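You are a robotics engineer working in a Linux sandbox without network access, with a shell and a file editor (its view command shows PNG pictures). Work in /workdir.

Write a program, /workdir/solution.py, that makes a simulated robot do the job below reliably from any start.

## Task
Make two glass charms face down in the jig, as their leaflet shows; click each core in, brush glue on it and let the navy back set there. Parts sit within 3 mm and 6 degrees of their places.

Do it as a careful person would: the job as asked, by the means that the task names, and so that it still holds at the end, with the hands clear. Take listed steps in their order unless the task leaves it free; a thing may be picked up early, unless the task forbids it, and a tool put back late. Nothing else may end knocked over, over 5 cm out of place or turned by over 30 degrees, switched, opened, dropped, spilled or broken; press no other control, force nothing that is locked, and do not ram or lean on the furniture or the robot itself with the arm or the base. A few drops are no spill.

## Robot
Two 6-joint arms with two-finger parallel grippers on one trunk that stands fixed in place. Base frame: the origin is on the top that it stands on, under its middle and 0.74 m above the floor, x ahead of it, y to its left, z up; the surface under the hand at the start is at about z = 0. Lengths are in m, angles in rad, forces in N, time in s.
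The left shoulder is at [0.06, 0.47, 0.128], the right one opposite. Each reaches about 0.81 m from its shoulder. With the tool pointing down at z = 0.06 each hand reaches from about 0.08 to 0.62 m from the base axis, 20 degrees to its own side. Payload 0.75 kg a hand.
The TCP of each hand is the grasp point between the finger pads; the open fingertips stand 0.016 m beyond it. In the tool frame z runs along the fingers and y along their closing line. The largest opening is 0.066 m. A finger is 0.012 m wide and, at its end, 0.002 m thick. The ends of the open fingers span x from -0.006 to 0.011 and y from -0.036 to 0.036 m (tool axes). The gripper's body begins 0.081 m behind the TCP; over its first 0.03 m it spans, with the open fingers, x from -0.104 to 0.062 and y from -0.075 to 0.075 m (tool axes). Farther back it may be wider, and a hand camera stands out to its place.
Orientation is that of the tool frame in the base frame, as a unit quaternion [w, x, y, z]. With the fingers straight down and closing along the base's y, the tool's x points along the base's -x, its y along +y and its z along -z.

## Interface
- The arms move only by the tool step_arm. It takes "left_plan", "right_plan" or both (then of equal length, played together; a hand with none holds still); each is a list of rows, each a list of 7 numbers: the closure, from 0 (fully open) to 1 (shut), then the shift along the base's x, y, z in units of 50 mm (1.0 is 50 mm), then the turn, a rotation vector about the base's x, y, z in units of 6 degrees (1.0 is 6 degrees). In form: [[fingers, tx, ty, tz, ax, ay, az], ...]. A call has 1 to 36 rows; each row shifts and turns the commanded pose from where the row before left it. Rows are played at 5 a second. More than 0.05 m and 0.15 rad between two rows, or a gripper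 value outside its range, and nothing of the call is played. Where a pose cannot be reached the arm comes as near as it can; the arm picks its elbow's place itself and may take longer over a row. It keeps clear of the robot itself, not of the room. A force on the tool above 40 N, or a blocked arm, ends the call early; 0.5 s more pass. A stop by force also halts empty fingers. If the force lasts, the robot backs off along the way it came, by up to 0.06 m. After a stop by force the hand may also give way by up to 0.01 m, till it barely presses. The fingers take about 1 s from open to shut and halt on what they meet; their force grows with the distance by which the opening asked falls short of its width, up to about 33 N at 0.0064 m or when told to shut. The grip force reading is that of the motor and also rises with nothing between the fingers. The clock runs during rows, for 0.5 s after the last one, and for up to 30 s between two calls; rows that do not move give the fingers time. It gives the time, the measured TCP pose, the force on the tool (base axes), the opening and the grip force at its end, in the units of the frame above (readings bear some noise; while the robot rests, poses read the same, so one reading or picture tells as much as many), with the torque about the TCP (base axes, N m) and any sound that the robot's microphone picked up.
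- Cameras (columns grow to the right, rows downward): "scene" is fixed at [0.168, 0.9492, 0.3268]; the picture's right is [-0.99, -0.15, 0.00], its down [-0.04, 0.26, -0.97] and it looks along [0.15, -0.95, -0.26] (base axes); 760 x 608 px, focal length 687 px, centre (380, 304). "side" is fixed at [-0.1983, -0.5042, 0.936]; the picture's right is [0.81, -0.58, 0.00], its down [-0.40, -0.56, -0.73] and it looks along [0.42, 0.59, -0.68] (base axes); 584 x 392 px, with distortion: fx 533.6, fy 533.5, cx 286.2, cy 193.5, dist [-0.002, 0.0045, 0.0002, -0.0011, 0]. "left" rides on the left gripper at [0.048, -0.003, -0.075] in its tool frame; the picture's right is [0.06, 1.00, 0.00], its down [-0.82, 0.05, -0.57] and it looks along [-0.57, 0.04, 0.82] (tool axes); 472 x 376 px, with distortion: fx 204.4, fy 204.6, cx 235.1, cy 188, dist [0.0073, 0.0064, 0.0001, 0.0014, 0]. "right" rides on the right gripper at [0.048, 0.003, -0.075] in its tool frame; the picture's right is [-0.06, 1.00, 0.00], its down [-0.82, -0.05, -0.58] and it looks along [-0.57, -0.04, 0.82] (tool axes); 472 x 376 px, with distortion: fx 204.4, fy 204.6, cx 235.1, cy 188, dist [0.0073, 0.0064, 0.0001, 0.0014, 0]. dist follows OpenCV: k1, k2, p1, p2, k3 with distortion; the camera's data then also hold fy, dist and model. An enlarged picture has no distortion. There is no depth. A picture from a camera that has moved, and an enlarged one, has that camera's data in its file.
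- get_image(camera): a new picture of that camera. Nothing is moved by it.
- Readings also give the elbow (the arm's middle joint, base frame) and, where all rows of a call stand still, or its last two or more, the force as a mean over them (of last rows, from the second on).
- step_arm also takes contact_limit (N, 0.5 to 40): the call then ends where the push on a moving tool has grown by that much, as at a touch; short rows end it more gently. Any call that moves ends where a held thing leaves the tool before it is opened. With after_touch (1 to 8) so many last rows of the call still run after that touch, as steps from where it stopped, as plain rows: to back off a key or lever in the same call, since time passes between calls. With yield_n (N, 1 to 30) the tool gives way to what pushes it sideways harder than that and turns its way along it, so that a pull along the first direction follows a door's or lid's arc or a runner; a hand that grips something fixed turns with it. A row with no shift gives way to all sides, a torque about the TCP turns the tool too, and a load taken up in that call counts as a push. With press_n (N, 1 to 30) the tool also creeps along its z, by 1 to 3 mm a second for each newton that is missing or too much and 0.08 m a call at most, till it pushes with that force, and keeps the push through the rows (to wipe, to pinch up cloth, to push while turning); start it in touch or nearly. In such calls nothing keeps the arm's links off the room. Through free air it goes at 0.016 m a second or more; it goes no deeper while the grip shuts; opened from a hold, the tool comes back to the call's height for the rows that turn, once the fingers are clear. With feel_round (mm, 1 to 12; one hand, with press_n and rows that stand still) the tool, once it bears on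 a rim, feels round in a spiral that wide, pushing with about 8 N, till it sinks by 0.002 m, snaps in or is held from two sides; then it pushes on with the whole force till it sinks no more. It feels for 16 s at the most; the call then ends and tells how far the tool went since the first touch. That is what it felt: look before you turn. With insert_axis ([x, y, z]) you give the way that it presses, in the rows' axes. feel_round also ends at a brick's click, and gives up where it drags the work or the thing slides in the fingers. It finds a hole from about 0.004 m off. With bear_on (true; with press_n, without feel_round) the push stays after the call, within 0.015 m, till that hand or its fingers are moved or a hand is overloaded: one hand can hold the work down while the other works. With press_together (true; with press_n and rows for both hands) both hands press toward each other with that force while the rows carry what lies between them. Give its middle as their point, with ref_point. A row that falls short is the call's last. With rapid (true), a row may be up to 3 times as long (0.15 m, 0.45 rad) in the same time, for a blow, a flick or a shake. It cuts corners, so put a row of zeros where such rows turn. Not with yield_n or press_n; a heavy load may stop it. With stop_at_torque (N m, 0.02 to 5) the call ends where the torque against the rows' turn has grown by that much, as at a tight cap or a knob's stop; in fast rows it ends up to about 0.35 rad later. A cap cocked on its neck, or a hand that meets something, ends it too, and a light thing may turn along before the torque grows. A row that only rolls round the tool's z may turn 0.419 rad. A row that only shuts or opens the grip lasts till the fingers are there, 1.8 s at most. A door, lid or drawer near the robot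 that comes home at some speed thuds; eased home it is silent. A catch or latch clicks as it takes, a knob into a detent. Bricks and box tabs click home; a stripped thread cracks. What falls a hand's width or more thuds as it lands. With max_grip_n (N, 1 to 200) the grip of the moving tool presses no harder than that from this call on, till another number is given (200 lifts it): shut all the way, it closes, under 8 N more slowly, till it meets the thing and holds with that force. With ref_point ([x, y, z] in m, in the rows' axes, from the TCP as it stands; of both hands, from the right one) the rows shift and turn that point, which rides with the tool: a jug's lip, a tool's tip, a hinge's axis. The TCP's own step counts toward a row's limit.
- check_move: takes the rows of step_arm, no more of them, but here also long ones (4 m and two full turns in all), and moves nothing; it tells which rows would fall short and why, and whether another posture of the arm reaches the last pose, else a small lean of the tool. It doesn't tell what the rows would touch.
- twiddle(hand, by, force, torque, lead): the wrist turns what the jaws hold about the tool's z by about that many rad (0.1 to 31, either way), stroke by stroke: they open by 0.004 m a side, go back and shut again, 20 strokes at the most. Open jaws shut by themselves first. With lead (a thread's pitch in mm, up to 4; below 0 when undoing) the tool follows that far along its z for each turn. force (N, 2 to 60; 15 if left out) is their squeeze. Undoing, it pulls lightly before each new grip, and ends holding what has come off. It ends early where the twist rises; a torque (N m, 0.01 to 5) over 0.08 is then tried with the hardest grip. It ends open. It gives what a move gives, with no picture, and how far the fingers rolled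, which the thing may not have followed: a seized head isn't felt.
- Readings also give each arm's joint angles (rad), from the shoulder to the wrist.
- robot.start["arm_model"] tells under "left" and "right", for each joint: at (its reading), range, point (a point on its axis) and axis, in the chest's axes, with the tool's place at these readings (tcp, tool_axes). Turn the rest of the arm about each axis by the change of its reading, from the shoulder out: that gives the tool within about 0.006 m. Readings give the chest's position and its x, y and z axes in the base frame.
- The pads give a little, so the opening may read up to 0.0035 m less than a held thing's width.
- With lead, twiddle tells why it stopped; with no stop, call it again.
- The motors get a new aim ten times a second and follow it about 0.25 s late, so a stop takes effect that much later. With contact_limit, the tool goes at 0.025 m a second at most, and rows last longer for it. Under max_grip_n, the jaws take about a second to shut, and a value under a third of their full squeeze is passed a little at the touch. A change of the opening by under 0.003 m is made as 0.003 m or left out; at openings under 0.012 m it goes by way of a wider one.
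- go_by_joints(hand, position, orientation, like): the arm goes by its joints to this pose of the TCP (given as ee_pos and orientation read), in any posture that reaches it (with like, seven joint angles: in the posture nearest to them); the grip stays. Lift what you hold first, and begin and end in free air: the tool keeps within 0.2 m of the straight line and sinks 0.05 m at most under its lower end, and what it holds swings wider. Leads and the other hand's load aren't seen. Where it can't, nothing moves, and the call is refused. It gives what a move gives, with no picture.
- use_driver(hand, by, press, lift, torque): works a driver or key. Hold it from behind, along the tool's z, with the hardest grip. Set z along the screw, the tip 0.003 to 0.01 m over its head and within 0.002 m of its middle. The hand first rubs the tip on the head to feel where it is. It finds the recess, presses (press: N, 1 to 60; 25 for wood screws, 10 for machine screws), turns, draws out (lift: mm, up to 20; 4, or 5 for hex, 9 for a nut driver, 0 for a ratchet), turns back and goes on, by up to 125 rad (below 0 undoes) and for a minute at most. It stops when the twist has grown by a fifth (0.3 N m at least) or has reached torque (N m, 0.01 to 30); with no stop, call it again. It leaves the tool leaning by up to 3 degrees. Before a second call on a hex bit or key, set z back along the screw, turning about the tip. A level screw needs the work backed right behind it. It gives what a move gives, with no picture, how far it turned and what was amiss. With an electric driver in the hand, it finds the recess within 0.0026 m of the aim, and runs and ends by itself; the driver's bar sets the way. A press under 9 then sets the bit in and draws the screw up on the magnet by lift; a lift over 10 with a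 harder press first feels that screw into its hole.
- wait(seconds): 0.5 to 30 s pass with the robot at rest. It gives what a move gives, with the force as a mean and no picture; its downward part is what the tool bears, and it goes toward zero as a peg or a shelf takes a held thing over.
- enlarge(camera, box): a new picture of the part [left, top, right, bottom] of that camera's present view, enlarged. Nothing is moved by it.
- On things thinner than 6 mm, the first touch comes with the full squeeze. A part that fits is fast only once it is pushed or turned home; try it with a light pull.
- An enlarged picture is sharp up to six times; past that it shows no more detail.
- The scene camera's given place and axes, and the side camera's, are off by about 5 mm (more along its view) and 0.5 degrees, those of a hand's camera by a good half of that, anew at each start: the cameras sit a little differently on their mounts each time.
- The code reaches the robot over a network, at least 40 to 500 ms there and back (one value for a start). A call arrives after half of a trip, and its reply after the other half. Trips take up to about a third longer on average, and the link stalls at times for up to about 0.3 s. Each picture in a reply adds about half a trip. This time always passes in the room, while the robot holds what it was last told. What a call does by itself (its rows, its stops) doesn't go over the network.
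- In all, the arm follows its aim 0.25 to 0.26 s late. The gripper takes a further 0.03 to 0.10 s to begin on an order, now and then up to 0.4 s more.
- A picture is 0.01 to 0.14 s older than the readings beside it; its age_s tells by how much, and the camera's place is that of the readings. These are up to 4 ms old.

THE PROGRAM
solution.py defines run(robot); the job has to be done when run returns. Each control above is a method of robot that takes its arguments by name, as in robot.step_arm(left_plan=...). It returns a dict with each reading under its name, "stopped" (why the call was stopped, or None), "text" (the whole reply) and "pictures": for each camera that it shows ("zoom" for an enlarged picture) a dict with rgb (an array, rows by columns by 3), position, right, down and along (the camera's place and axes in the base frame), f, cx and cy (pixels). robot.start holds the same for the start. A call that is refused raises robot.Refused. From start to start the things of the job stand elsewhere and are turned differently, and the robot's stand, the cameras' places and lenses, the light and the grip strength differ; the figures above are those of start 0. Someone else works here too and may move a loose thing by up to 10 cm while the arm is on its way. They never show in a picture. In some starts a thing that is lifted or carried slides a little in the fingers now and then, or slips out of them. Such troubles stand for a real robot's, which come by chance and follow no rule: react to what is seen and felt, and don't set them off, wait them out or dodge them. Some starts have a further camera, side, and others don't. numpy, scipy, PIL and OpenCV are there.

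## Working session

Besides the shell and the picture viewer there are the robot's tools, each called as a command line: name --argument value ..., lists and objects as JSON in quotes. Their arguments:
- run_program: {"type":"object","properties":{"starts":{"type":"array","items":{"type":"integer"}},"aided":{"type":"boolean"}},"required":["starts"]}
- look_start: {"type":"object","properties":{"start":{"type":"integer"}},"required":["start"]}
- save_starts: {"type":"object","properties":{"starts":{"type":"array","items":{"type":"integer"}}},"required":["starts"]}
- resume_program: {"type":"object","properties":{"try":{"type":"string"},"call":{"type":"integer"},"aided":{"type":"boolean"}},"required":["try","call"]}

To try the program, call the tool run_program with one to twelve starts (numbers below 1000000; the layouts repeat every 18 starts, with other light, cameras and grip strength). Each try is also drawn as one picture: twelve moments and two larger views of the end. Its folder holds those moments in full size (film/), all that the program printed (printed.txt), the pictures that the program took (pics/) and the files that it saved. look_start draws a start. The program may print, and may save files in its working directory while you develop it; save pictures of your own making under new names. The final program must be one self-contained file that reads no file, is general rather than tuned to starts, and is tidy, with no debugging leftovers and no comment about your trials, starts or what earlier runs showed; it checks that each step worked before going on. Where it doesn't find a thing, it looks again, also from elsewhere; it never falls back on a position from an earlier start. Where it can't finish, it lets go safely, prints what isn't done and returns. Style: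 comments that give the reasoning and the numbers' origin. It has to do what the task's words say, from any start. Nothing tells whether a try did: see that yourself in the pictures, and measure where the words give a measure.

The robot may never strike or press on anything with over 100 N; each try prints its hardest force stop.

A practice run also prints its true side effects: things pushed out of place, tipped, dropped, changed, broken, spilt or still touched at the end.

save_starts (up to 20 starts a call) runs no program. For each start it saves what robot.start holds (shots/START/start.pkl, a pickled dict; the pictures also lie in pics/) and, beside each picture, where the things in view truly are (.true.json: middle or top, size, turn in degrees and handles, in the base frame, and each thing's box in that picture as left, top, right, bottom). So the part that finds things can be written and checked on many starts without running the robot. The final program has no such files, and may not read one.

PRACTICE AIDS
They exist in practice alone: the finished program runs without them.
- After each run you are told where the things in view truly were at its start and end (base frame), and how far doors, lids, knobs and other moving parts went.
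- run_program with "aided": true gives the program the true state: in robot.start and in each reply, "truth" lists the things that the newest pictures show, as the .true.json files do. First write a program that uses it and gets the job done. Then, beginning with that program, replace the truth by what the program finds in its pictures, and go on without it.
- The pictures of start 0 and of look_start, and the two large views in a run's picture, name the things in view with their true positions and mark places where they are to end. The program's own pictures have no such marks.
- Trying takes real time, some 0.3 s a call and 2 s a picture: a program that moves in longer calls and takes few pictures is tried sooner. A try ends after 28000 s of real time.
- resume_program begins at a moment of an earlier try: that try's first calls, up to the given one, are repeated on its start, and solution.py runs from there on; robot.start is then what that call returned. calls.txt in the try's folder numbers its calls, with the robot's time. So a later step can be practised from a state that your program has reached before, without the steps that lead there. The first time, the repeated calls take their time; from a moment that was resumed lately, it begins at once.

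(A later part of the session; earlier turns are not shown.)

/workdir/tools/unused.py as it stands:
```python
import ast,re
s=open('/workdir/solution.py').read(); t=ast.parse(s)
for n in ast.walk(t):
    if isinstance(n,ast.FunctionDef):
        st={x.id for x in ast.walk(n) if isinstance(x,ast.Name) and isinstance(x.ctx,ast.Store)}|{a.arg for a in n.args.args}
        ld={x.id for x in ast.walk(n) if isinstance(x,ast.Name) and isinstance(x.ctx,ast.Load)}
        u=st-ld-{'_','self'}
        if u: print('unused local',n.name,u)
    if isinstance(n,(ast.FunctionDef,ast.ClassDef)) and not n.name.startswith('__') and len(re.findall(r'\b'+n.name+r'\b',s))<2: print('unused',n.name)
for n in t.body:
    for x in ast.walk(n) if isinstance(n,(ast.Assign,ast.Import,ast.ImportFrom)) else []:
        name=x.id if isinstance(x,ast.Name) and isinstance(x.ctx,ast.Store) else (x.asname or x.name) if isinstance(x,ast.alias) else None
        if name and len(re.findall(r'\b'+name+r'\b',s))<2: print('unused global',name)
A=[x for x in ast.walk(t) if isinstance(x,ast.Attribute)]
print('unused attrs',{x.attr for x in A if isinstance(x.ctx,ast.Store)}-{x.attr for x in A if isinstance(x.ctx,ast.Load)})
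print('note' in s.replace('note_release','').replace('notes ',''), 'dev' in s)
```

View /workdir/view/a.png

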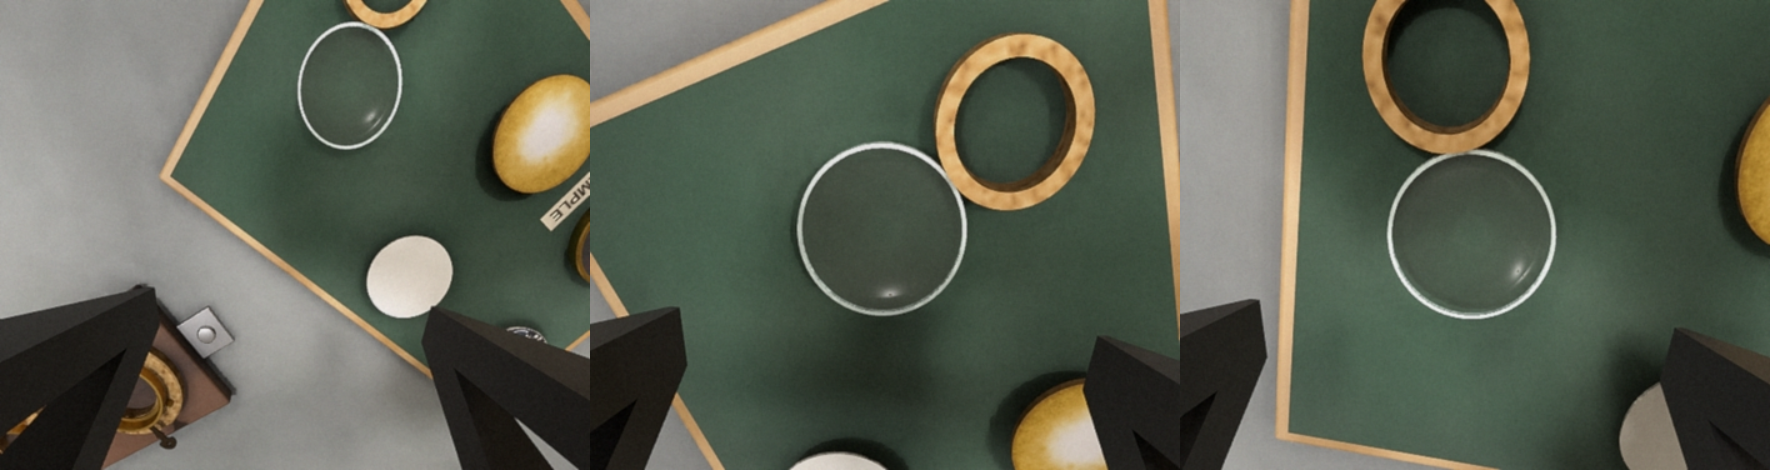

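run_program --starts '[75,80]' --aided true

```text
start 75: the program ran to its end; ended at 1203 s after 427 calls; force stops 0; side effects: none; picture: runs/092_start75/film.png
truly, at the start (base frame, m): brass bezel middle [0.108, 0.164, 0.004], turned -178.0 degrees; glass cabochon middle [0.207, 0.392, 0.018], turned -69.0 degrees; picture disc middle [0.307, 0.355, 0.019], turned -69.0 degrees; navy card back middle [0.374, 0.381, 0.019], turned -69.0 degrees; brass bezel middle [0.411, 0.147, 0.004], turned -1.0 degrees; glass cabochon middle [0.235, -0.088, 0.018], turned -74.0 degrees; picture disc middle [0.293, 0.002, 0.019], turned -74.0 degrees; navy card back middle [0.362, 0.021, 0.019], turned -74.0 degrees; inked core middle [0.281, 0.421, 0.02], turned -69.0 degrees; inked core middle [0.312, -0.066, 0.02], turned -74.0 degrees; album page middle [0.375, -0.463, 0.017], turned -90.0 degrees; album page middle [0.375, -0.551, 0.017], turned -90.0 degrees; album front cover middle [0.375, -0.375, 0.018], turned -90.0 degrees; album leaflet middle [0.559, -0.375, 0.133], turned -90.0 degrees; page board middle [0.375, -0.375, 0.008], turned -90.0 degrees; nut board middle [0.245, -0.525, 0.004], turned -90.0 degrees
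truly, at the end (base frame, m): brass bezel middle [0.294, 0.201, 0.024], turned -93.0 degrees; glass cabochon middle [0.285, 0.201, 0.02], turned -90.0 degrees; picture disc middle [0.285, 0.201, 0.024], turned -90.0 degrees; navy card back middle [0.284, 0.2, 0.028], turned -90.0 degrees; brass bezel middle [0.294, 0.119, 0.024], turned -90.0 degrees; glass cabochon middle [0.285, 0.119, 0.02], turned -90.0 degrees; picture disc middle [0.285, 0.119, 0.024], turned -90.0 degrees; navy card back middle [0.285, 0.119, 0.029], turned -90.0 degrees; inked core middle [0.285, 0.201, 0.026], turned -90.0 degrees; inked core middle [0.285, 0.119, 0.026], turned -89.0 degrees; album page middle [0.375, -0.463, 0.017], turned -90.0 degrees; album page middle [0.375, -0.551, 0.017], turned -90.0 degrees; album front cover middle [0.375, -0.375, 0.018], turned -90.0 degrees; album leaflet middle [0.559, -0.375, 0.133], turned -90.0 degrees; page board middle [0.375, -0.375, 0.008], turned -90.0 degrees; nut board middle [0.245, -0.525, 0.004], turned -90.0 degrees
239 Trouble: the held thing has left the fingers.
243 Trouble: the right core isn't in the bezel.
427 Done: both charms are made.
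427 ! time 1111

start 80: the program ran to its end; ended at 1558 s after 555 calls; force stops 0; side effects: none; picture: runs/092_start80/film.png
truly, at the start (base frame, m): brass bezel middle [0.463, 0.216, 0.004], turned -27.0 degrees; glass cabochon middle [0.276, 0.457, 0.018], turned -111.0 degrees; picture disc middle [0.326, 0.363, 0.019], turned -111.0 degrees; navy card back middle [0.393, 0.337, 0.019], turned -111.0 degrees; brass bezel middle [0.267, 0.132, 0.004], turned -153.0 degrees; glass cabochon middle [0.228, -0.057, 0.018], turned -95.0 degrees; picture disc middle [0.314, 0.006, 0.019], turned -95.0 degrees; navy card back middle [0.386, 0.0, 0.019], turned -95.0 degrees; inked core middle [0.351, 0.428, 0.02], turned -111.0 degrees; inked core middle [0.308, -0.064, 0.02], turned -95.0 degrees; album page middle [0.425, -0.463, 0.017], turned -90.0 degrees; album page middle [0.425, -0.551, 0.017], turned -90.0 degrees; album front cover middle [0.425, -0.375, 0.018], turned -90.0 degrees; page board middle [0.425, -0.375, 0.008], turned -90.0 degrees; nut board middle [0.295, -0.525, 0.004], turned -90.0 degrees; album back cover middle [0.285, -0.375, 0.012], turned -90.0 degrees
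truly, at the end (base frame, m): brass bezel middle [0.344, 0.2, 0.024], turned -89.0 degrees; glass cabochon middle [0.334, 0.2, 0.02], turned -89.0 degrees; picture disc middle [0.334, 0.2, 0.024], turned -92.0 degrees; navy card back middle [0.335, 0.199, 0.028], turned -90.0 degrees; brass bezel middle [0.344, 0.12, 0.024], turned -92.0 degrees; glass cabochon middle [0.335, 0.121, 0.02], turned -90.0 degrees; picture disc middle [0.335, 0.121, 0.024], turned -89.0 degrees; navy card back middle [0.325, 0.128, 0.028], turned -105.0 degrees; inked core middle [0.335, 0.2, 0.026], turned -89.0 degrees; inked core middle [0.335, 0.121, 0.026], turned -90.0 degrees; album page middle [0.425, -0.463, 0.017], turned -90.0 degrees; album page middle [0.425, -0.551, 0.017], turned -90.0 degrees; album front cover middle [0.425, -0.375, 0.018], turned -90.0 degrees; page board middle [0.425, -0.375, 0.008], turned -90.0 degrees; nut board middle [0.295, -0.525, 0.004], turned -90.0 degrees; album back cover middle [0.285, -0.375, 0.012], turned -90.0 degrees
 93 Trouble: the right bezel lies askew.
137 Trouble: the held thing has left the fingers.
141 Trouble: the left glass isn't in the bezel.
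229 Trouble: the held thing has left the fingers.
244 Trouble: the left picture didn't lie right.
304 Trouble: the left core didn't lie right.
467 Trouble: the held thing has left the fingers.
471 Trouble: the right back isn't in the bezel.
546 Trouble: the held thing has left the fingers.
555 Not done: the right back has stuck 12.4 mm and 15 degrees off its place.
555 ! time 1466
```

```bash
cd /workdir && grep -v " ring \| board \| slid " runs/092_start80/log.txt | sed -n '/^46[0-9]/,$p' | cut -c1-150 | tail -32; python tools/drops.py runs/060_* runs/062_* runs/080_* runs/087_* runs/088_* runs/090_* runs/092_* | cut -c1-170 | awk '{$12="";print}' | sed 's/jig \[[^]]*\]//' | sort -t' ' -k8,8n | cut -c1-150; cat exp/shear.py | head -30
```

```text
471    in bezel 0.26 0.33
471 Trouble: the right back isn't in the bezel.
475   examine back [342.36  85.21  22.96] 29 0.3 
475   print 0.12 -53
493   examine back [363.02  34.08   6.65] 0 0.92 
493   print 0.96 -3
501   slide from [ 0.86 -1.43 -3.85] by [ -9.37 -11.85   0.  ]
505    back by [8.47 2.36 0.  ] now [ 0.05 -0.69 -0.22]
511 back -1 [ 0.49 -2.18 -0.86] 0.91 yaw 86 lean 0
511   edge [18.18  0.05  0.03] 1.0
519   slide from [ 1.35 -1.87 -3.97] by [ 1.13 14.53 -0.  ]
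525    back by [-7.21 -4.72  0.  ] now [ 1.1   0.52 -0.07]
531 back -1 [ 1.99 -0.13 -0.55] 0.93 yaw 85 lean 0
531   edge [ 2.96 -0.    0.01] 1.0
536    pick [-0.33 -0.24 -0.5 ]
542    held [0.7  0.13 0.21] 2.1 0.92
542    nest [-0.23 -0.37  0.1 ] 0.75 [-0.08  0.87] 0.86
542   print 0.95 1
542   tab 1
545    held [-0.48  0.44 -0.01] 0.1 0.94
545    nest [-0.63 -0.18 -0.05] 0.77 [0.04 0.63] 0.95
545   print 0.96 0
545   tab 0
546 Trouble: the held thing has left the fingers.
551    nest [-0.11  0.43 -0.11] 0.84 [-0.11  0.6 ] 0.78
551    in bezel 0.38 0.85
551   print 0.79 -15
551    inspect tab 15 0 TRUE bra(344,120 y-92 t0 z28) gla(335,121 y-90 t0 z23) pic(335,121 y-89 t0 z24) nav(325,128 y-105 t0 z29) ink(335,121 y-90 t0 
551    disc at [-9.83  7.49  0.  ] 0
551    tab -3
555 Not done: the right back has stuck 12.4 mm and 15 degrees off its place.
555 ! time 1466
479 20168          
start3 153 picture 1 F 4 after 2 s row 5  8 from [303. 355. 17.] to [303. 355. 31.]  (307,354 z19 t0)
start32 191 picture -1 F 4 after 2 s row 5  8 from [280. -13. 17.] to [280. -14. 32.]  (283,-11 z19 t0)
start37 240 core 1 F 4 after 2 s row 5  8 from [345. 267. 0.] to [346. 267. 17.]  (345,269 z2 t0)
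start37 256 core 1 F 4 after 2 s row 5  8 from [344. 267. 1.] to [343. 268. 14.]  (345,268 z2 t0)
start41 184 picture 1 F 4 after 2 s row 5  8 from [292. 314. 18.] to [292. 314. 32.]  (288,317 z19 t0)
start51 177 picture -1 F 4 after 2 s row 5  8 from [328. 1. 17.] to [328. -1. 32.]  (319,-9 z19 t0)
start51 194 picture -1 F 4 after 2 s row 5  8 from [326. -1. 17.] to [326. -2. 32.]  (300,-6 z15 t21)
start25 184 glass -1 F 4 after 3 s row 8  8 from [189. -43. 17.] to [189. -46. 53.]  (195,-43 z18 t2)
start3 332 glass -1 F 4 after 3 s row 8  8 from [181. -62. 2.] to [182. -62. 38.]  (183,-62 z9 t164)
start42 86 bezel -1 F 12 after 3 s row 8  8 from [378. -67. 9.] to [377. -70. 49.]  (371,-68 z10 t16)
start37 412 back 1 F 4 after 4 s row 5  5 from [371. 316. 50.] to [307. 178. 79.]  (344,233 z1 t0)
start38 181 picture -1 F 4 after 4 s row 4  4 from [381. 35. 48.] to [346. 105. 76.]  (335,249 z24 t0) (374,67 z9 t0)
start41 200 picture 1 F 4 after 4 s row 3  5 from [291. 313. 53.] to [310. 243. 71.]  (295,287 z9 t0)
start3 190 glass -1 F 4 after 5 s row 5  5 from [234. -88. 49.] to [183. -68. 79.]  (185,-81 z4 t13)
start35 235 picture -1 F 4 after 5 s row 5  15 from [359. -15. 52.] to [354. 119. 62.]  (285,199 z24 t0) (350,16 z9 t0)
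start37 205 core 1 F 4 after 5 s row 8  8 from [343. 409. 55.] to [320. 201. 76.]  (346,269 z2 t0)
start37 243 core -1 F 4 after 5 s row 7  7 from [361. -78. 49.] to [302. 86. 91.]  (285,200 z26 t0) (329,35 z8 t20)
start37 414 back 1 F 4 after 5 s row 5  5 from [373. 313. 51.] to [308. 176. 81.]  (344,245 z1 t0)
start6 172 picture 1 F 4 after 5 s row 7  36 from [274. 301. 56.] to [265. 317. 104.]  (269,308 z19 t0)
start75 239 core -1 F 4 after 5 s row 6  6 from [311. -66. 49.] to [299. 88. 87.]  (285,201 z26 t0) (313,66 z8 t22)
start80 467 back -1 F 4 after 5 s row 4  4 from [382. -3. 52.] to [339. 84. 82.]  (335,199 z28 t0) (366,35 z9 t0)
start25 115 bezel -1 F 12 after 6 s row 11  33 from [238. -22. 41.] to [268. 18. 61.]  (258,5 z15 t17)
start41 310 core 1 F 4 after 6 s row 7  7 from [309. 381. 55.] to [313. 173. 76.]  (331,173 z11 t30)
start45 108 glass 1 F 4 after 6 s row 11  13 from [176. 351. 57.] to [312. 183. 109.]  (276,283 z18 t159)
start45 377 glass -1 F 4 after 6 s row 6  33 from [-41. 235. 42.] to [107. 219. 48.]  (45,234 z4 t0)
start48 515 core 1 F 4 after 6 s row 7  7 from [337. 384. 56.] to [317. 182. 76.]  (333,219 z10 t27)
start80 137 glass 1 F 4 after 6 s row 10  10 from [276. 455. 56.] to [357. 182. 73.]  (384,258 z4 t0)
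start35 273 picture 1 F 4 after 8 s row 22  36 from [-103. 221. 34.] to [119. 281. 63.]  (77,293 z1 t0)
start3 367 picture -1 F 4 after 9 s row 23  23 from [289. 3. 46.] to [-118. 232. 78.]  (-168,378 z-739 t0)
start45 308 picture -1 F 4 after 9 s row 21  36 from [301. -18. 47.] to [168. 252. 72.]  (285,199 z24 t0) (164,248 z9 t0)
start45 175 glass 1 F 4 after 10 s row 23  23 from [-41. 235. 41.] to [306. 177. 73.]  (341,94 z10 t160)
start48 157 picture 1 F 4 after 10 s row 8  20 from [351. 315. 76.] to [348. 317. 41.]  (343,315 z19 t0)
start3 248 glass -1 F 4 after 11 s row 35  36 from [-49. 236. 44.] to [192. -30. 81.]  (171,46 z4 t180)
start50 165 picture 1 F 4 after 12 s row 4  20 from [301. 173. 61.] to [285. 200. 38.]  (297,187 z28 t0)
start58 167 picture 1 F 4 after 12 s row 4  20 from [359. 177. 64.] to [336. 204. 36.]  (347,190 z28 t0)
start34 188 picture 1 F 4 after 13 s row 4  20 from [306. 176. 62.] to [286. 204. 41.]  (309,176 z22 t29)
start40 165 picture 1 F 4 after 13 s row 8  20 from [360. 175. 61.] to [335. 201. 31.]  (335,202 z27 t8)
start80 229 picture 1 F 4 after 13 s row 4  20 from [359. 177. 60.] to [334. 201. 41.]  (352,189 z28 t0)
start41 152 glass 1 F 4 after 14 s row 4  20 from [315. 170. 63.] to [291. 201. 44.]  (286,197 z24 t18)
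start48 198 picture 1 F 4 after 15 s row 14  17 from [197. 86. 136.] to [258. 175. 49.]  (216,168 z1 t0)
start48 365 picture -1 F 4 after 19 s row 16  36 from [193. 85. 142.] to [188. 133. 79.]  (285,200 z24 t0) (169,120 z1 t0)
start80 546 back -1 F 4 after 19 s row 4  20 from [317. 159. 59.] to [334. 133. 47.]  (335,199 z28 t0) (325,128 z28 t0)
start53 334 back 1 F 4 after 20 s row 6  20 from [329. 196. 63.] to [295. 205. 41.]  (289,205 z28 t0)
start52 153 glass 1 F 4 after 28 s row 8  20 from [285. 199. 30.] to [284. 199. 32.]  (287,201 z23 t16)
start41 196 glass -1 F 4 after 29 s row 5  20 from [288. 116. 33.] to [292. 118. 35.]  (285,201 z20 t0) (286,124 z24 t28)
start72 115 glass 1 F 4 after 32 s row 5  20 from [342. 202. 30.] to [349. 211. 32.]  (335,204 z24 t29)
start45 356 core 1 F 4 after 33 s row 6  20 from [292. 200. 31.] to [292. 201. 33.]  (284,207 z29 t9)
start25 211 glass -1 F 4 after 39 s row 8  20 from [280. 119. 32.] to [280. 118. 33.]  (285,200 z20 t0) (286,120 z23 t13)
start45 532 core -1 F 4 after 49 s row 8  20 from [-123. 234. 50.] to [-123. 235. 13.]  (-141,228 z-738 t0)
start45 438 core -1 F 4 after 83 s row 23  31 from [-57. 234. 50.] to [211. 159. 79.]  (284,200 z26 t0) (171,227 z6 t167)
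def shear(J,side,wait):
    arm=J.arm; nest=J.nest(side); J.set_disc(side,BACK,5.5*MM); J.stacks[side].append(BACK); arm.open(rows=1); t0=arm.reply['time']; pt=grip_point(0,0)
    arm.come_down(nest@(5*MM*Z)-arm.hand@pt); arm.look(nest.p,.08); note('pic'); tell('navy')
    while wait>0: REC[0].wait(seconds=min(30,wait)); wait-=30
    arm.shut(7); print('TEST after',arm.reply['time']-t0,'gap',arm.gap,(arm.hand@pt-nest.p)*1e3,arm.reply['text'].split('chest axes')[1].split('\n')[1:]); arm.look(nest.p,.08); note('pic'); tell('navy'); tell('core')
    arm.open(rows=1); arm.rise(.03)
```

```bash
cd /workdir && ls && ls runs | tail -5 && wc -l src/*.py solution.py solution_091.py.bak && cat fin.sh && cat mk.sh
```

```text
__pycache__
exp
fin.sh
mk.sh
pics
runs
shots
solution.py
solution_077.py.bak
solution_091.py.bak
src
src_bak1
src_bak2
src_bak3
src_bak4
src_bak5
src_bak6
src_old
start0
tools
view
091_start82
091_start83
091_start90
092_start75
092_start80
    10 src/00_doc.py
   401 src/10_core.py
   227 src/20_shapes.py
   259 src/30_find.py
   175 src/40_arm.py
   121 src/50_room.py
   375 src/60_bench.py
   780 src/70_job.py
     4 src/80_run.py
  2401 solution.py
  2298 solution_091.py.bak
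  7051 total
#!/bin/bash
# the final program: the sources without their development lines
cd /workdir; cat src/[0-8]*.py | grep -v '# dev$' > solution.py; python -m py_compile solution.py && echo built $(wc -l < solution.py) lines
awk 'length>120{print "long",NR,length}' solution.py | tr '\n' ' '; python tools/unused.py
#!/bin/bash
# usage: mk.sh exp/file.py   -> solution.py = src + dev wrapper + experiment
cd /workdir; cat src/[1-8]*.py tools/dev.py "$@" > solution.py; python -m py_compile solution.py && echo built
```

```bash
cd /workdir && ./fin.sh && cmp solution.py solution_091.py.bak && echo same && cat src/00_doc.py src/70_job.py | head -420
```

```text
built 2298 lines
unused local board_outline {'eye'}
unused local rim_outline {'eye'}
unused local outline {'eye'}
unused attrs set()
False False
same
"""Makes two glass charms face down in their jig.

The leaflet's order is: bezel, glass, picture, core (clicked in), glue, navy back.

The left arm does it all, guided by its own camera. The parts have only a millimetre of play,
while the arm's readings are off by several millimetres and degrees. So the program first looks
at the jig from many sides and learns those errors. From then on it finds each thing by fitting
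its edges in a close picture, and looks again after each step. A step that didn't work is begun
anew: a fallen part is searched for, turned over if need be, and picked up again.
"""


# ---------------------------------------------------------------- the job

class Grasp:
    """How a part is taken: the tool's pose in the part's frame, and the opening to come with.

    The pads' lowest corner reaches `depth` below the part's top.
    """
    FLAT = 18 * DEG     # a disc's rim is cut in 20 flats, with a corner on its x axis

    def __init__(self, part, yaw, lean, depth, gap):
        # Squeezed across two corners a disc would twist by up to 9 degrees, so the pads go on the nearest flats.
        if part is not BEZEL:
            yaw = (np.floor(yaw / self.FLAT) + 0.5) * self.FLAT
        R, over = pointing(yaw, lean), max(depth - part.height / 2, min(depth, 2 * MM) / 2)
        self.point, self.gap = grip_point(lean, over), gap
        self.tool = Pose(R, (part.height - depth + over) * Z - R @ self.point)


class Job(Bench):
    """The leaflet's steps."""

    def __init__(self, robot):
        super().__init__(robot)
        self.taken_at = None      # the hand's pose when it took what it holds
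        self.let_go_at = None     # where the last part left the fingers
        self.sample = None        # a view of the sample charm and its picture's pose, if they were needed
        self.flaws = []           # what went wrong for good, but doesn't hinder the other steps
        self.swing = 0            # how far the preferred heading of the hand is turned (degrees)

    def steps(self):
        """Each step is done for both charms before the next, as on the leaflet."""
        steps = [("finding the things", self.prepare)]
        for part in (BEZEL, GLASS, PICTURE, CORE, BACK):
            if part is BACK:
                steps += [(f"gluing the {SIDE_NAMES[side]} core", self.glue, side) for side in SIDES]
                steps.append(("putting the brush back", self.return_brush))
            for side in SIDES:
                steps.append((f"laying the {SIDE_NAMES[side]} {part.name}", self.add, part, side))
                if part is CORE:
                    steps.append((f"clicking the {SIDE_NAMES[side]} core in", self.click, side))
        return steps + [("letting the glue set", self.let_set)]

    def carry_out(self):
        steps = self.steps()
        try:
            while steps:
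                self.persist(*steps[0][1:])
                steps.pop(0)
                note("state", self)  # dev
            print(f"Not done: {'; '.join(self.flaws)}." if self.flaws else "Done: both charms are made.")
        except Trouble as trouble:
            print(f"Not done, because {trouble}: {', '.join(step[0] for step in steps)}.")
            self.give_up()

    def give_up(self):
        """Puts what is held back where it came from, and gets the hand out of the way."""
        arm = self.arm
        try:
            if self.brush:
                self.persist(self.return_brush)
            elif self.held:
                self.hover(self.taken_at.shifted(HOVER * Z))
                arm.come_down(self.taken_at.p + 1 * MM * Z - arm.hand.p)
        except Trouble as trouble:
            print(f"What is held can't be put back: {trouble}.")
        for move in (lambda: arm.open(min(arm.gap + 8 * MM, arm.OPEN), 1), lambda: arm.rise(0.1)):
            try:
                move()
            except Trouble as trouble:
                print(f"On leaving, {trouble}.")

    def persist(self, step, *arguments):
        """Does a step; after a trouble it finds its bearings again and starts the step anew."""
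        trouble = None
        # Each further attempt prefers another heading, so that it doesn't fail in the same way.
        for self.swing in (0, 0, 35, -35, 0, 60, -60, 0, 20):
            try:
                if trouble:
                    self.recover(trouble)
                return step(*arguments)
            except Lost:
                raise
            except Trouble as error:
                trouble = error
                print(f"Trouble: {trouble}.")
                # The thinnest thing that it holds, the brush, is 16 mm thick.
                if isinstance(trouble, Dropped) or self.arm.gap < 10 * MM:
                    self.brush = None
                    if self.held:
                        self.note_release()
                note("trouble", self)  # dev
        raise trouble

    def note_release(self):
        """What has left the fingers near its nest counts as laid till a look shows otherwise."""
        (part, side), held = self.held
        pose, self.held = self.arm.hand @ held, None
        self.let_go_at = flat(*pose.p[:2], 0, pose.yaw)
        if np.linalg.norm((pose.p - self.nest(side).p)[:2]) < 0.07:
            self.stacks[side].append(part)
            self.unsure.discard((part, side))
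        else:
            self.lying[part, side] = self.let_go_at

    def recover(self, trouble):
        if not (self.held or self.brush) and self.arm.closure == 1:
            self.arm.open(min(self.arm.gap + 8 * MM, self.arm.OPEN), 1)
        if self.arm.hand.p[2] < 0.07:
            self.arm.rise(HOVER)
        if isinstance(trouble, Missing):
            self.find_boards_again()

    # -------- taking a part

    def choose(self, part, side, pose):
        """The easiest grasp that works both where the part lies and over its nest, or None."""
        there = self.obstacles(but=(part, side))
        if clearance(there, (pose @ part.points) + 2 * MM * Z) < 0.5 * MM:
            return None     # it lies under something
        # The fingers come down aslant, and a touch is enough to tip a disc off its stand.
        here = self.obstacles(but=(part, side), spare=6)
        depths, spare_height = [part.height / 2 + 2 * MM], 0
        if part is BEZEL:
            here.append(Block(pose @ flat(31 * MM, 0, 0), (5, 0), 7, 8))    # its tab
            depths = [5 * MM, 3.5 * MM]
        elif part not in CARDS:
            # It is thick enough to be pinched off a bare top, with the fingertips nearly touching that.
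            depths, spare_height = depths + [0.75 * part.height], 1.5 * MM
        width, nest = 2 * part.radius, self.nest(side)
        for elbow in (0.9, 0.7):
            for level_depth in depths:
                for yaw, lean in self.orientations(nest.p, self.swing):
                    # Leaning pads end in a corner, off which a thin disc would roll.
                    depth = level_depth + 4 * MM * abs(np.sin(lean)) * (part is not BEZEL)
                    place = nest.shifted((2 * MM if part is BEZEL else BEZEL_HEIGHT + 1 * MM + depth - part.height) * Z)
                    grasp = Grasp(part, yaw - nest.yaw, lean, depth, width + 7 * MM)
                    pick = pose.shifted(spare_height * Z) @ grasp.tool
                    if (self.possible(pick, grasp.gap, here, 1.5 * MM, elbow)
                            and self.possible(place @ grasp.tool, width + 6 * MM, there, 0.7 * MM, elbow)):
                        # Where there is room, the fingers come with a wider opening.
                        grasp.gap += 6 * MM * self.possible(pick, grasp.gap + 6 * MM, here, 1.5 * MM, elbow)
                        return grasp
        return None

    def fingertip_pose(self, places, obstacles, margin):
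        """An orientation in which the shut fingers can get to all these places, or None."""
        for yaw, lean in self.orientations(places[0]):
            R = pointing(yaw, lean)
            tip = grip_point(lean, 0) if lean else FINGERTIPS
            if all(self.possible(Pose(R, place - R @ tip), 0, obstacles, margin) for place in places):
                return R, tip
        return None

    def pulls(self, side):
        """Ways to draw a bezel to a free place, the roomiest and shortest first: the fingertips' places and its end."""
        pose, fixtures, obstacles = self.lying[BEZEL, side], self.fixtures(), self.obstacles(but=(BEZEL, side))
        start, ring, found = self.ground(pose.p), BEZEL_RADIUS * spokes(24), []
        for distance, direction, beside in product(np.arange(25, 101, 15) * MM, spokes(32), (0, -5 * MM, 5 * MM)):
            line = start + beside * np.cross(Z, direction)
            end = flat(*(line + distance * direction), pose.yaw)
            # The round bezel slides off what it only grazes. It has to end on the same level.
            swept = np.linspace(start + 5 * MM * direction, end.p, 8)[:, None] + ring + 10 * MM * Z
            graze = max(1 * MM - clearance(fixtures, swept), 0)
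            if graze > 4 * MM or max(clearance(fixtures, point) for point in end @ (0.6 * ring[::3])) > 1 * MM:
                continue
            # The fingers cross the bezel's hole before they meet its wall, at half its height.
            way = np.linspace(line, end.p + 14 * MM * direction, int(distance / (7 * MM)) + 3) + 4 * MM * Z
            # Its tab swings on the way, and nothing may be lifted along with it afterwards.
            room = clearance(obstacles, end @ (BEZEL.points * [1, 1, 0] + 12 * MM * Z))
            tight = max(12 * MM - room, 0) + max(15 * MM - clearance(obstacles, way + 11 * MM * Z), 0)
            if clearance(obstacles, end @ (BEZEL.points * [1.1, 1.1, 0.5] + 4 * MM * Z)) > 2 * MM:
                found.append((distance + 2 * abs(beside) + 10 * graze + 10 * tight, way, end))
        return [pull[1:] for pull in sorted(found, key=lambda pull: pull[0])]

    def pull_clear(self, side):
        """Draws a bezel that can't be taken where it lies to a free place, with the shut fingertips inside it."""
        arm, obstacles = self.arm, self.obstacles(but=(BEZEL, side))
        for way, end in self.pulls(side):
            tool = self.fingertip_pose(way, obstacles, 3.5 * MM) or self.fingertip_pose(way, obstacles, 1.5 * MM)
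            if tool and self.choose(BEZEL, side, end):
                break
        else:
            raise Lost(f"the {SIDE_NAMES[side]} bezel can't be reached")
        (R, tip), direction = tool, unit(way[-1] - way[0])
        print("  pull", way[0] * 1e3, way[-1] * 1e3, "lean", round(180 - Pose(R).slant / DEG), "yaw", round(np.arctan2(-R[0, 1], R[1, 1]) / DEG))  # dev
        arm.shut(10)
        self.hover(Pose(R, way[0] + HOVER * Z - R @ tip))
        arm.settle(tip, way[0], np.array([1.5, 1.5, 1]) * MM)
        self.unsure.add((BEZEL, side))
        arm.depart(way[1] - arm.hand @ tip)
        print("   at", (arm.hand @ tip - way[1]) * 1e3)  # dev
        # Short legs, each from where the last one truly ended, keep the fingertips off the ground.
        for place in way[2:]:
            arm.shift((place - arm.hand @ tip, 3))
            print("   at", (arm.hand @ tip - place) * 1e3)  # dev
        self.lying[BEZEL, side] = end.shifted((arm.hand @ tip - way[-1]) * [1, 1, 0])
        arm.shift((-8 * MM * direction, 2))
        arm.rise(HOVER)
        self.find_boards_again()     # a board is easily drawn along

    def slide(self, start, way, obstacles=None, gap=18 * MM):
        """Sets the fingertips lightly on a disc's top and leads it through these shifts.

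        Set apart by a gap, they keep it from turning. They keep their orientation too, so a
        long way may have to be cut short. Returns the shift that was made.
        """
        arm, start, obstacles = self.arm, start + 3 * MM * Z, obstacles or self.obstacles()
        while not (tool := self.fingertip_pose([start, *(start + way)], obstacles, 1 * MM)):
            way = way[:len(way) * 3 // 4]
            if len(way) == 0:
                raise Lost("there is no room to slide a disc")
        R, tip = tool
        arm.open(gap, 5)
        self.hover(Pose(R, start + 20 * MM * Z - R @ tip))
        arm.settle(tip, start, np.ones(3) * 1.2 * MM)
        arm.shift((np.zeros(3), 14), press_n=3)
        first, ordered = arm.hand, np.zeros(3)
        print("  slide from", (arm.hand @ tip - start) * 1e3, "by", way[-1] * 1e3)  # dev
        # The joints first give by some millimetres, so it goes on till the readings show the move.
        for by, share in [(by, 1) for by in way[:-1]] + [(way[-1], 0.8)] * 8:
            left = (by - (arm.hand @ tip - first @ tip)) * [1, 1, 0]
            if left @ unit(by) > 0.7 * MM or np.linalg.norm(left) > 2 * MM:
                twist = turn_between(arm.hand.R, first.R)[2]
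                shares = np.linspace(0, share, 5 + int(np.linalg.norm(left) / 0.01 + abs(twist) / 0.1))
                arm.play([flat(*(s * left), s * twist) for s in shares], press_n=3)
                ordered += share * left
                print("   slid", (arm.hand @ tip - first @ tip - by) * 1e3, round(turn_between(first.R, arm.hand.R)[2] / DEG, 1))  # dev
        moved = (arm.hand @ tip - first @ tip) * [1, 1, 0]
        # What the joints gave is taken back, or the hand would spring on as it lifts.
        arm.shift((moved - ordered, 4), press_n=3)
        print("   back by", (moved - ordered) * 1e3, "now", (arm.hand @ tip - first @ tip - moved) * 1e3)  # dev
        arm.rise(HOVER)
        return moved

    def draw_off(self, disc, side):
        """Draws a leaning disc off what it leans on, or back onto the board whose edge it has tipped over."""
        pose, obstacles = self.lying[disc, side], self.obstacles(but=(disc, side))
        downhill = unit(pose.R[:, 2] * [1, 1, 0])
        high, low = (self.ground(pose.p + sense * disc.radius * downhill)[2] for sense in (-1, 1))
        top, rim = pose.p + (disc.height + 2 * MM) * Z, disc.radius * spokes(24) + 2 * MM * Z
        self.unsure.add((disc, side))
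        if high > low:
            raised = top + 12 * MM * (np.sin(pose.slant) * Z - downhill)
            moved = self.slide(raised, np.array([-25 * MM * downhill]), obstacles, gap=0)
        else:
            ways = [turn(angle * DEG * Z) @ downhill * length * MM
                    for angle, length in ((0, 18), (45, 25), (-45, 25), (90, 40), (-90, 40))]
            by = next((by for by in ways if clearance(obstacles, self.ground(pose.p + by) + rim) > 0), ways[0])
            moved = self.slide(top + 5 * MM * downhill, np.array([by]), obstacles)
        self.lying[disc, side] = pose.shifted(moved)

    def sight(self, part, side, tool, width=0.08, doubt=spread(2.5, 0.7, 0.7)):
        """Hovers over the tool's pose for a part and looks where the part lies exactly."""
        guess = self.lying[part, side]
        if self.arm.closure:
            self.arm.open(rows=2)
        self.hover(tool.shifted(HOVER * Z))
        view = self.arm.look(guess.p, width)
        fit = Fit([view], self.looks(part, side).outline, guess, doubt)
        note("fits", fit)  # dev
        print(part.name, side, (fit.pose.p - guess.p) * 1e3, round(fit.support, 2), "yaw", round(np.arctan2(-tool.R[0, 1], tool.R[1, 1]) / DEG), "lean", round(-np.arcsin(tool.R[2, 0]) / DEG))  # dev
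        self.unsure.add((part, side))
        if fit.support < 0.68:
            raise Trouble(f"the {SIDE_NAMES[side]} {part.name} isn't where it was")
        self.lying[part, side] = self.rested(part, fit.pose, view)
        return view, self.lying[part, side]

    def grip(self, part, side, narrower=0):
        """Shuts the fingers on a part and lifts it. The pads give by about 1 mm."""
        arm = self.arm
        arm.shut(part.force)
        if not -3 * MM - narrower < arm.gap - 2 * part.radius < 1 * MM:
            raise Trouble(f"the fingers didn't close on the {part.name}")
        held = arm.hand.inverse() @ self.lying.pop((part, side))
        held.p[1] = 0       # the fingers centre it
        self.held, self.taken_at = ((part, side), held), arm.hand
        arm.rise(HOVER)

    def fetch(self, part, side):
        for _ in range(5):
            if (part, side) in self.unsure:
                self.search(part, side)
            pose = self.lying[part, side]
            grasp = self.choose(part, side, pose)
            if grasp:
                break
            # What lies flat can be drawn elsewhere only over a board or over the table.
            low = clearance(self.fixed()[1:], pose.p * [1, 1, 0] + 5 * MM * Z) > 0
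            if part is BEZEL and low:
                self.pull_clear(side)
            elif part is not BEZEL and pose.slant > 8 * DEG:
                self.draw_off(part, side)
            elif part in CARDS and low:
                return self.fetch_over_edge(part, side)
        else:
            raise Lost(f"the {SIDE_NAMES[side]} {part.name} can't be taken where it lies")
        view, pose = self.sight(part, side, self.lying[part, side] @ grasp.tool)
        if part in (CORE, BACK) and part not in self.prints and (part, side) not in self.flipped:
            self.prints[part] = read_print(view, part, pose)
        self.arm.open(grasp.gap, 1)
        self.arm.settle(grasp.point, pose @ grasp.tool @ grasp.point, np.array([1, 1, 0.6]) * MM)
        note("pick", pose @ grasp.tool @ grasp.point - self.arm.hand @ grasp.point)  # dev
        self.grip(part, side)

    def fetch_over_edge(self, part, side):
        """A card can't be pinched off a bare top, so it is slid part way over the top's edge.

        With its middle 3.6 mm inside, the fingers pass just outside the edge and hold it some
        5 mm beside its widest place. From 7 mm on they would squeeze it out, and under 2 mm
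        inside it tips off the table's rounded edge.
        """
        arm, key = self.arm, (part, side)
        pose, gap, inside = self.lying[key], 2 * part.radius + 9 * MM, 3.6 * MM
        start = self.ground(pose.p)
        pinch = Pose(pointing(np.pi, 0), np.array([-6.8, 0, -3]) * MM) @ Pose(p=-FINGERTIPS)
        ledges, obstacles = self.find_ledges(start), self.obstacles(but=key)
        # On a board it passes under the other discs; on the table it may have to shove a board aside.
        firm = self.fixtures() if start[2] else self.fixed()
        beside_fingers = obstacles if start[2] else firm + self.holder()
        too_near = Block(flat(*arm.chain.points[0][:2], 0), (0, 0), arm.NEAREST / MM - 8, 10)
        routes = Routes(start, part.radius, firm + [too_near], obstacles)
        for ledge in sorted(ledges, key=lambda ledge: routes.effort(ledge @ (15 * MM * X))):
            over_nest = self.nest(side) @ flat(*ledge @ (inside * X), pose.yaw).inverse() @ ledge @ pinch
            if self.possible(ledge @ pinch, gap, obstacles, 0.3 * MM, 0.6) and arm.angles(over_nest) is not None:
                break
        else:
            raise Lost(f"the {SIDE_NAMES[side]} {part.name} can't be taken where it lies")
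        way = routes.way(ledge @ (15 * MM * X)) - start
        self.unsure.add(key)
        for attempt in range(6):
            # The fingertips press on the half that stays on the top.
            moved = self.slide(pose @ (part.height * Z) + 7 * MM * ledge.R[:, 0], way, beside_fingers)
            self.lying[key] = flat(*(pose.p + moved)[:2], start[2], pose.yaw)
            if np.linalg.norm(moved - way[-1]) > 10 * MM:
                raise Missing(f"the {part.name} has only come part of the way to the edge")
            if attempt == 0 and not start[2]:
                self.find_boards_again()
            view, pose = self.sight(part, side, ledge @ Pose(p=10 * MM * X) @ pinch, 0.11, spread(5, 0.7, 0.3))
            beside_card = ledge @ Pose(p=(ledge.inverse() @ pose.p) * Y)
            edge = Fit([view], ledge_outline(BOARD_BORDER if start[2] else TABLE_BORDER), beside_card,
                       np.array([4 * MM, 1e-6, 1e-6, 1e-6, 1e-6, 1 * DEG]), ledge.R)
            note("fits", edge)  # dev
            if edge.support < 0.6:
                raise Missing("the edge isn't where it was")
            ledge = edge.pose
            way = np.array([ledge @ (inside * X) - pose.p]) * [1, 1, 0]
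            print("  edge", (ledge.inverse() @ pose.p) * 1e3, round(edge.support, 2))  # dev
            if 0 < (ledge.inverse() @ pose.p)[0] < inside + 0.8 * MM:
                break
        else:
            raise Trouble(f"the {part.name} doesn't come to lie over the edge")
        self.lying[key] = flat(*pose.p[:2], start[2], pose.yaw)
        arm.open(gap, 1)
        miss = arm.settle(FINGERTIPS, ledge @ pinch @ FINGERTIPS + 5 * MM * Z, np.array([0.55, 0.55, 1]) * MM)
        arm.shift(((miss[2] - 4.5 * MM) * Z, 8))
        note("pick", miss)  # dev
        self.grip(part, side, 3 * MM)

    # -------- turning it over, after a fall

    def bring(self, R, place):
        """Brings the held disc's middle down to a place; returns that middle in the tool frame."""
        (disc, _), held = self.held
        middle = held @ (disc.height / 2 * Z)
        self.hover(Pose(R, place + HOVER * Z - R @ middle))
        self.arm.settle(middle, place, np.ones(3) * 1.5 * MM)
        return middle

    def let_go(self):
        """Leaves the held disc where it is, to be looked at afresh."""
        key, held = self.held
        pose = self.arm.hand @ held
        self.arm.open(2 * key[0].radius + 7 * MM, 1)
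        self.held, self.lying[key] = None, flat(*pose.p, pose.yaw)
        self.unsure.add(key)
        self.arm.rise(HOVER)

    def put_down(self, places):
        """Puts the held disc on the first of these places that it can; that presses it level between the pads."""
        disc, obstacles, grip = self.held[0][0], self.obstacles(), self.held[1].inverse()
        for place in places:
            for yaw, _ in self.orientations(place):
                tool = flat(*place, yaw + np.pi - grip.yaw) @ grip
                if all(self.possible(tool.shifted(z * Z), 2 * disc.radius + 7 * MM, obstacles, MM) for z in (0, 0.014)):
                    self.bring(tool.R, place + 14 * MM * Z)
                    self.arm.shift((-12 * MM * Z, 10))
                    return self.let_go()
        raise Lost(f"the {disc.name} can't be put down")

    def put_on_stand(self):
        """Its own stand may be out of reach with this grip; then the nearest empty one will do."""
        own = self.stand(*self.held[0]).p
        empty = [top for top in self.stand_tops()
                 if all(np.linalg.norm(pose.p - top) > 35 * MM for pose in self.lying.values())]
        self.put_down(sorted(empty, key=lambda top: np.linalg.norm(top - own)))

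    def turn_over(self, disc, side):
        """The table's edge swings the disc round between the pads: by 50 degrees from below, then from the side."""
        arm, (edge,) = self.arm, self.find_ledges(np.zeros(3))
        pose = self.lying[disc, side]
        if np.linalg.norm(self.stand_tops() - pose.p, axis=1).min() > 8 * MM:
            self.fetch(disc, side)
            # Only on a flat top does a glass show which side is up.
            if disc is GLASS and (pose.slant > 8 * DEG or pose.p[2] - self.ground(pose.p)[2] > DOME_DOWN):
                return self.put_down([edge @ (inside * MM * X + disc.dome * Z) for inside in (60, 110)])
            # It only swings when it is held by the middle of the pads, and for that it has to lie on a stand.
            self.put_on_stand()
        self.fetch(disc, side)
```

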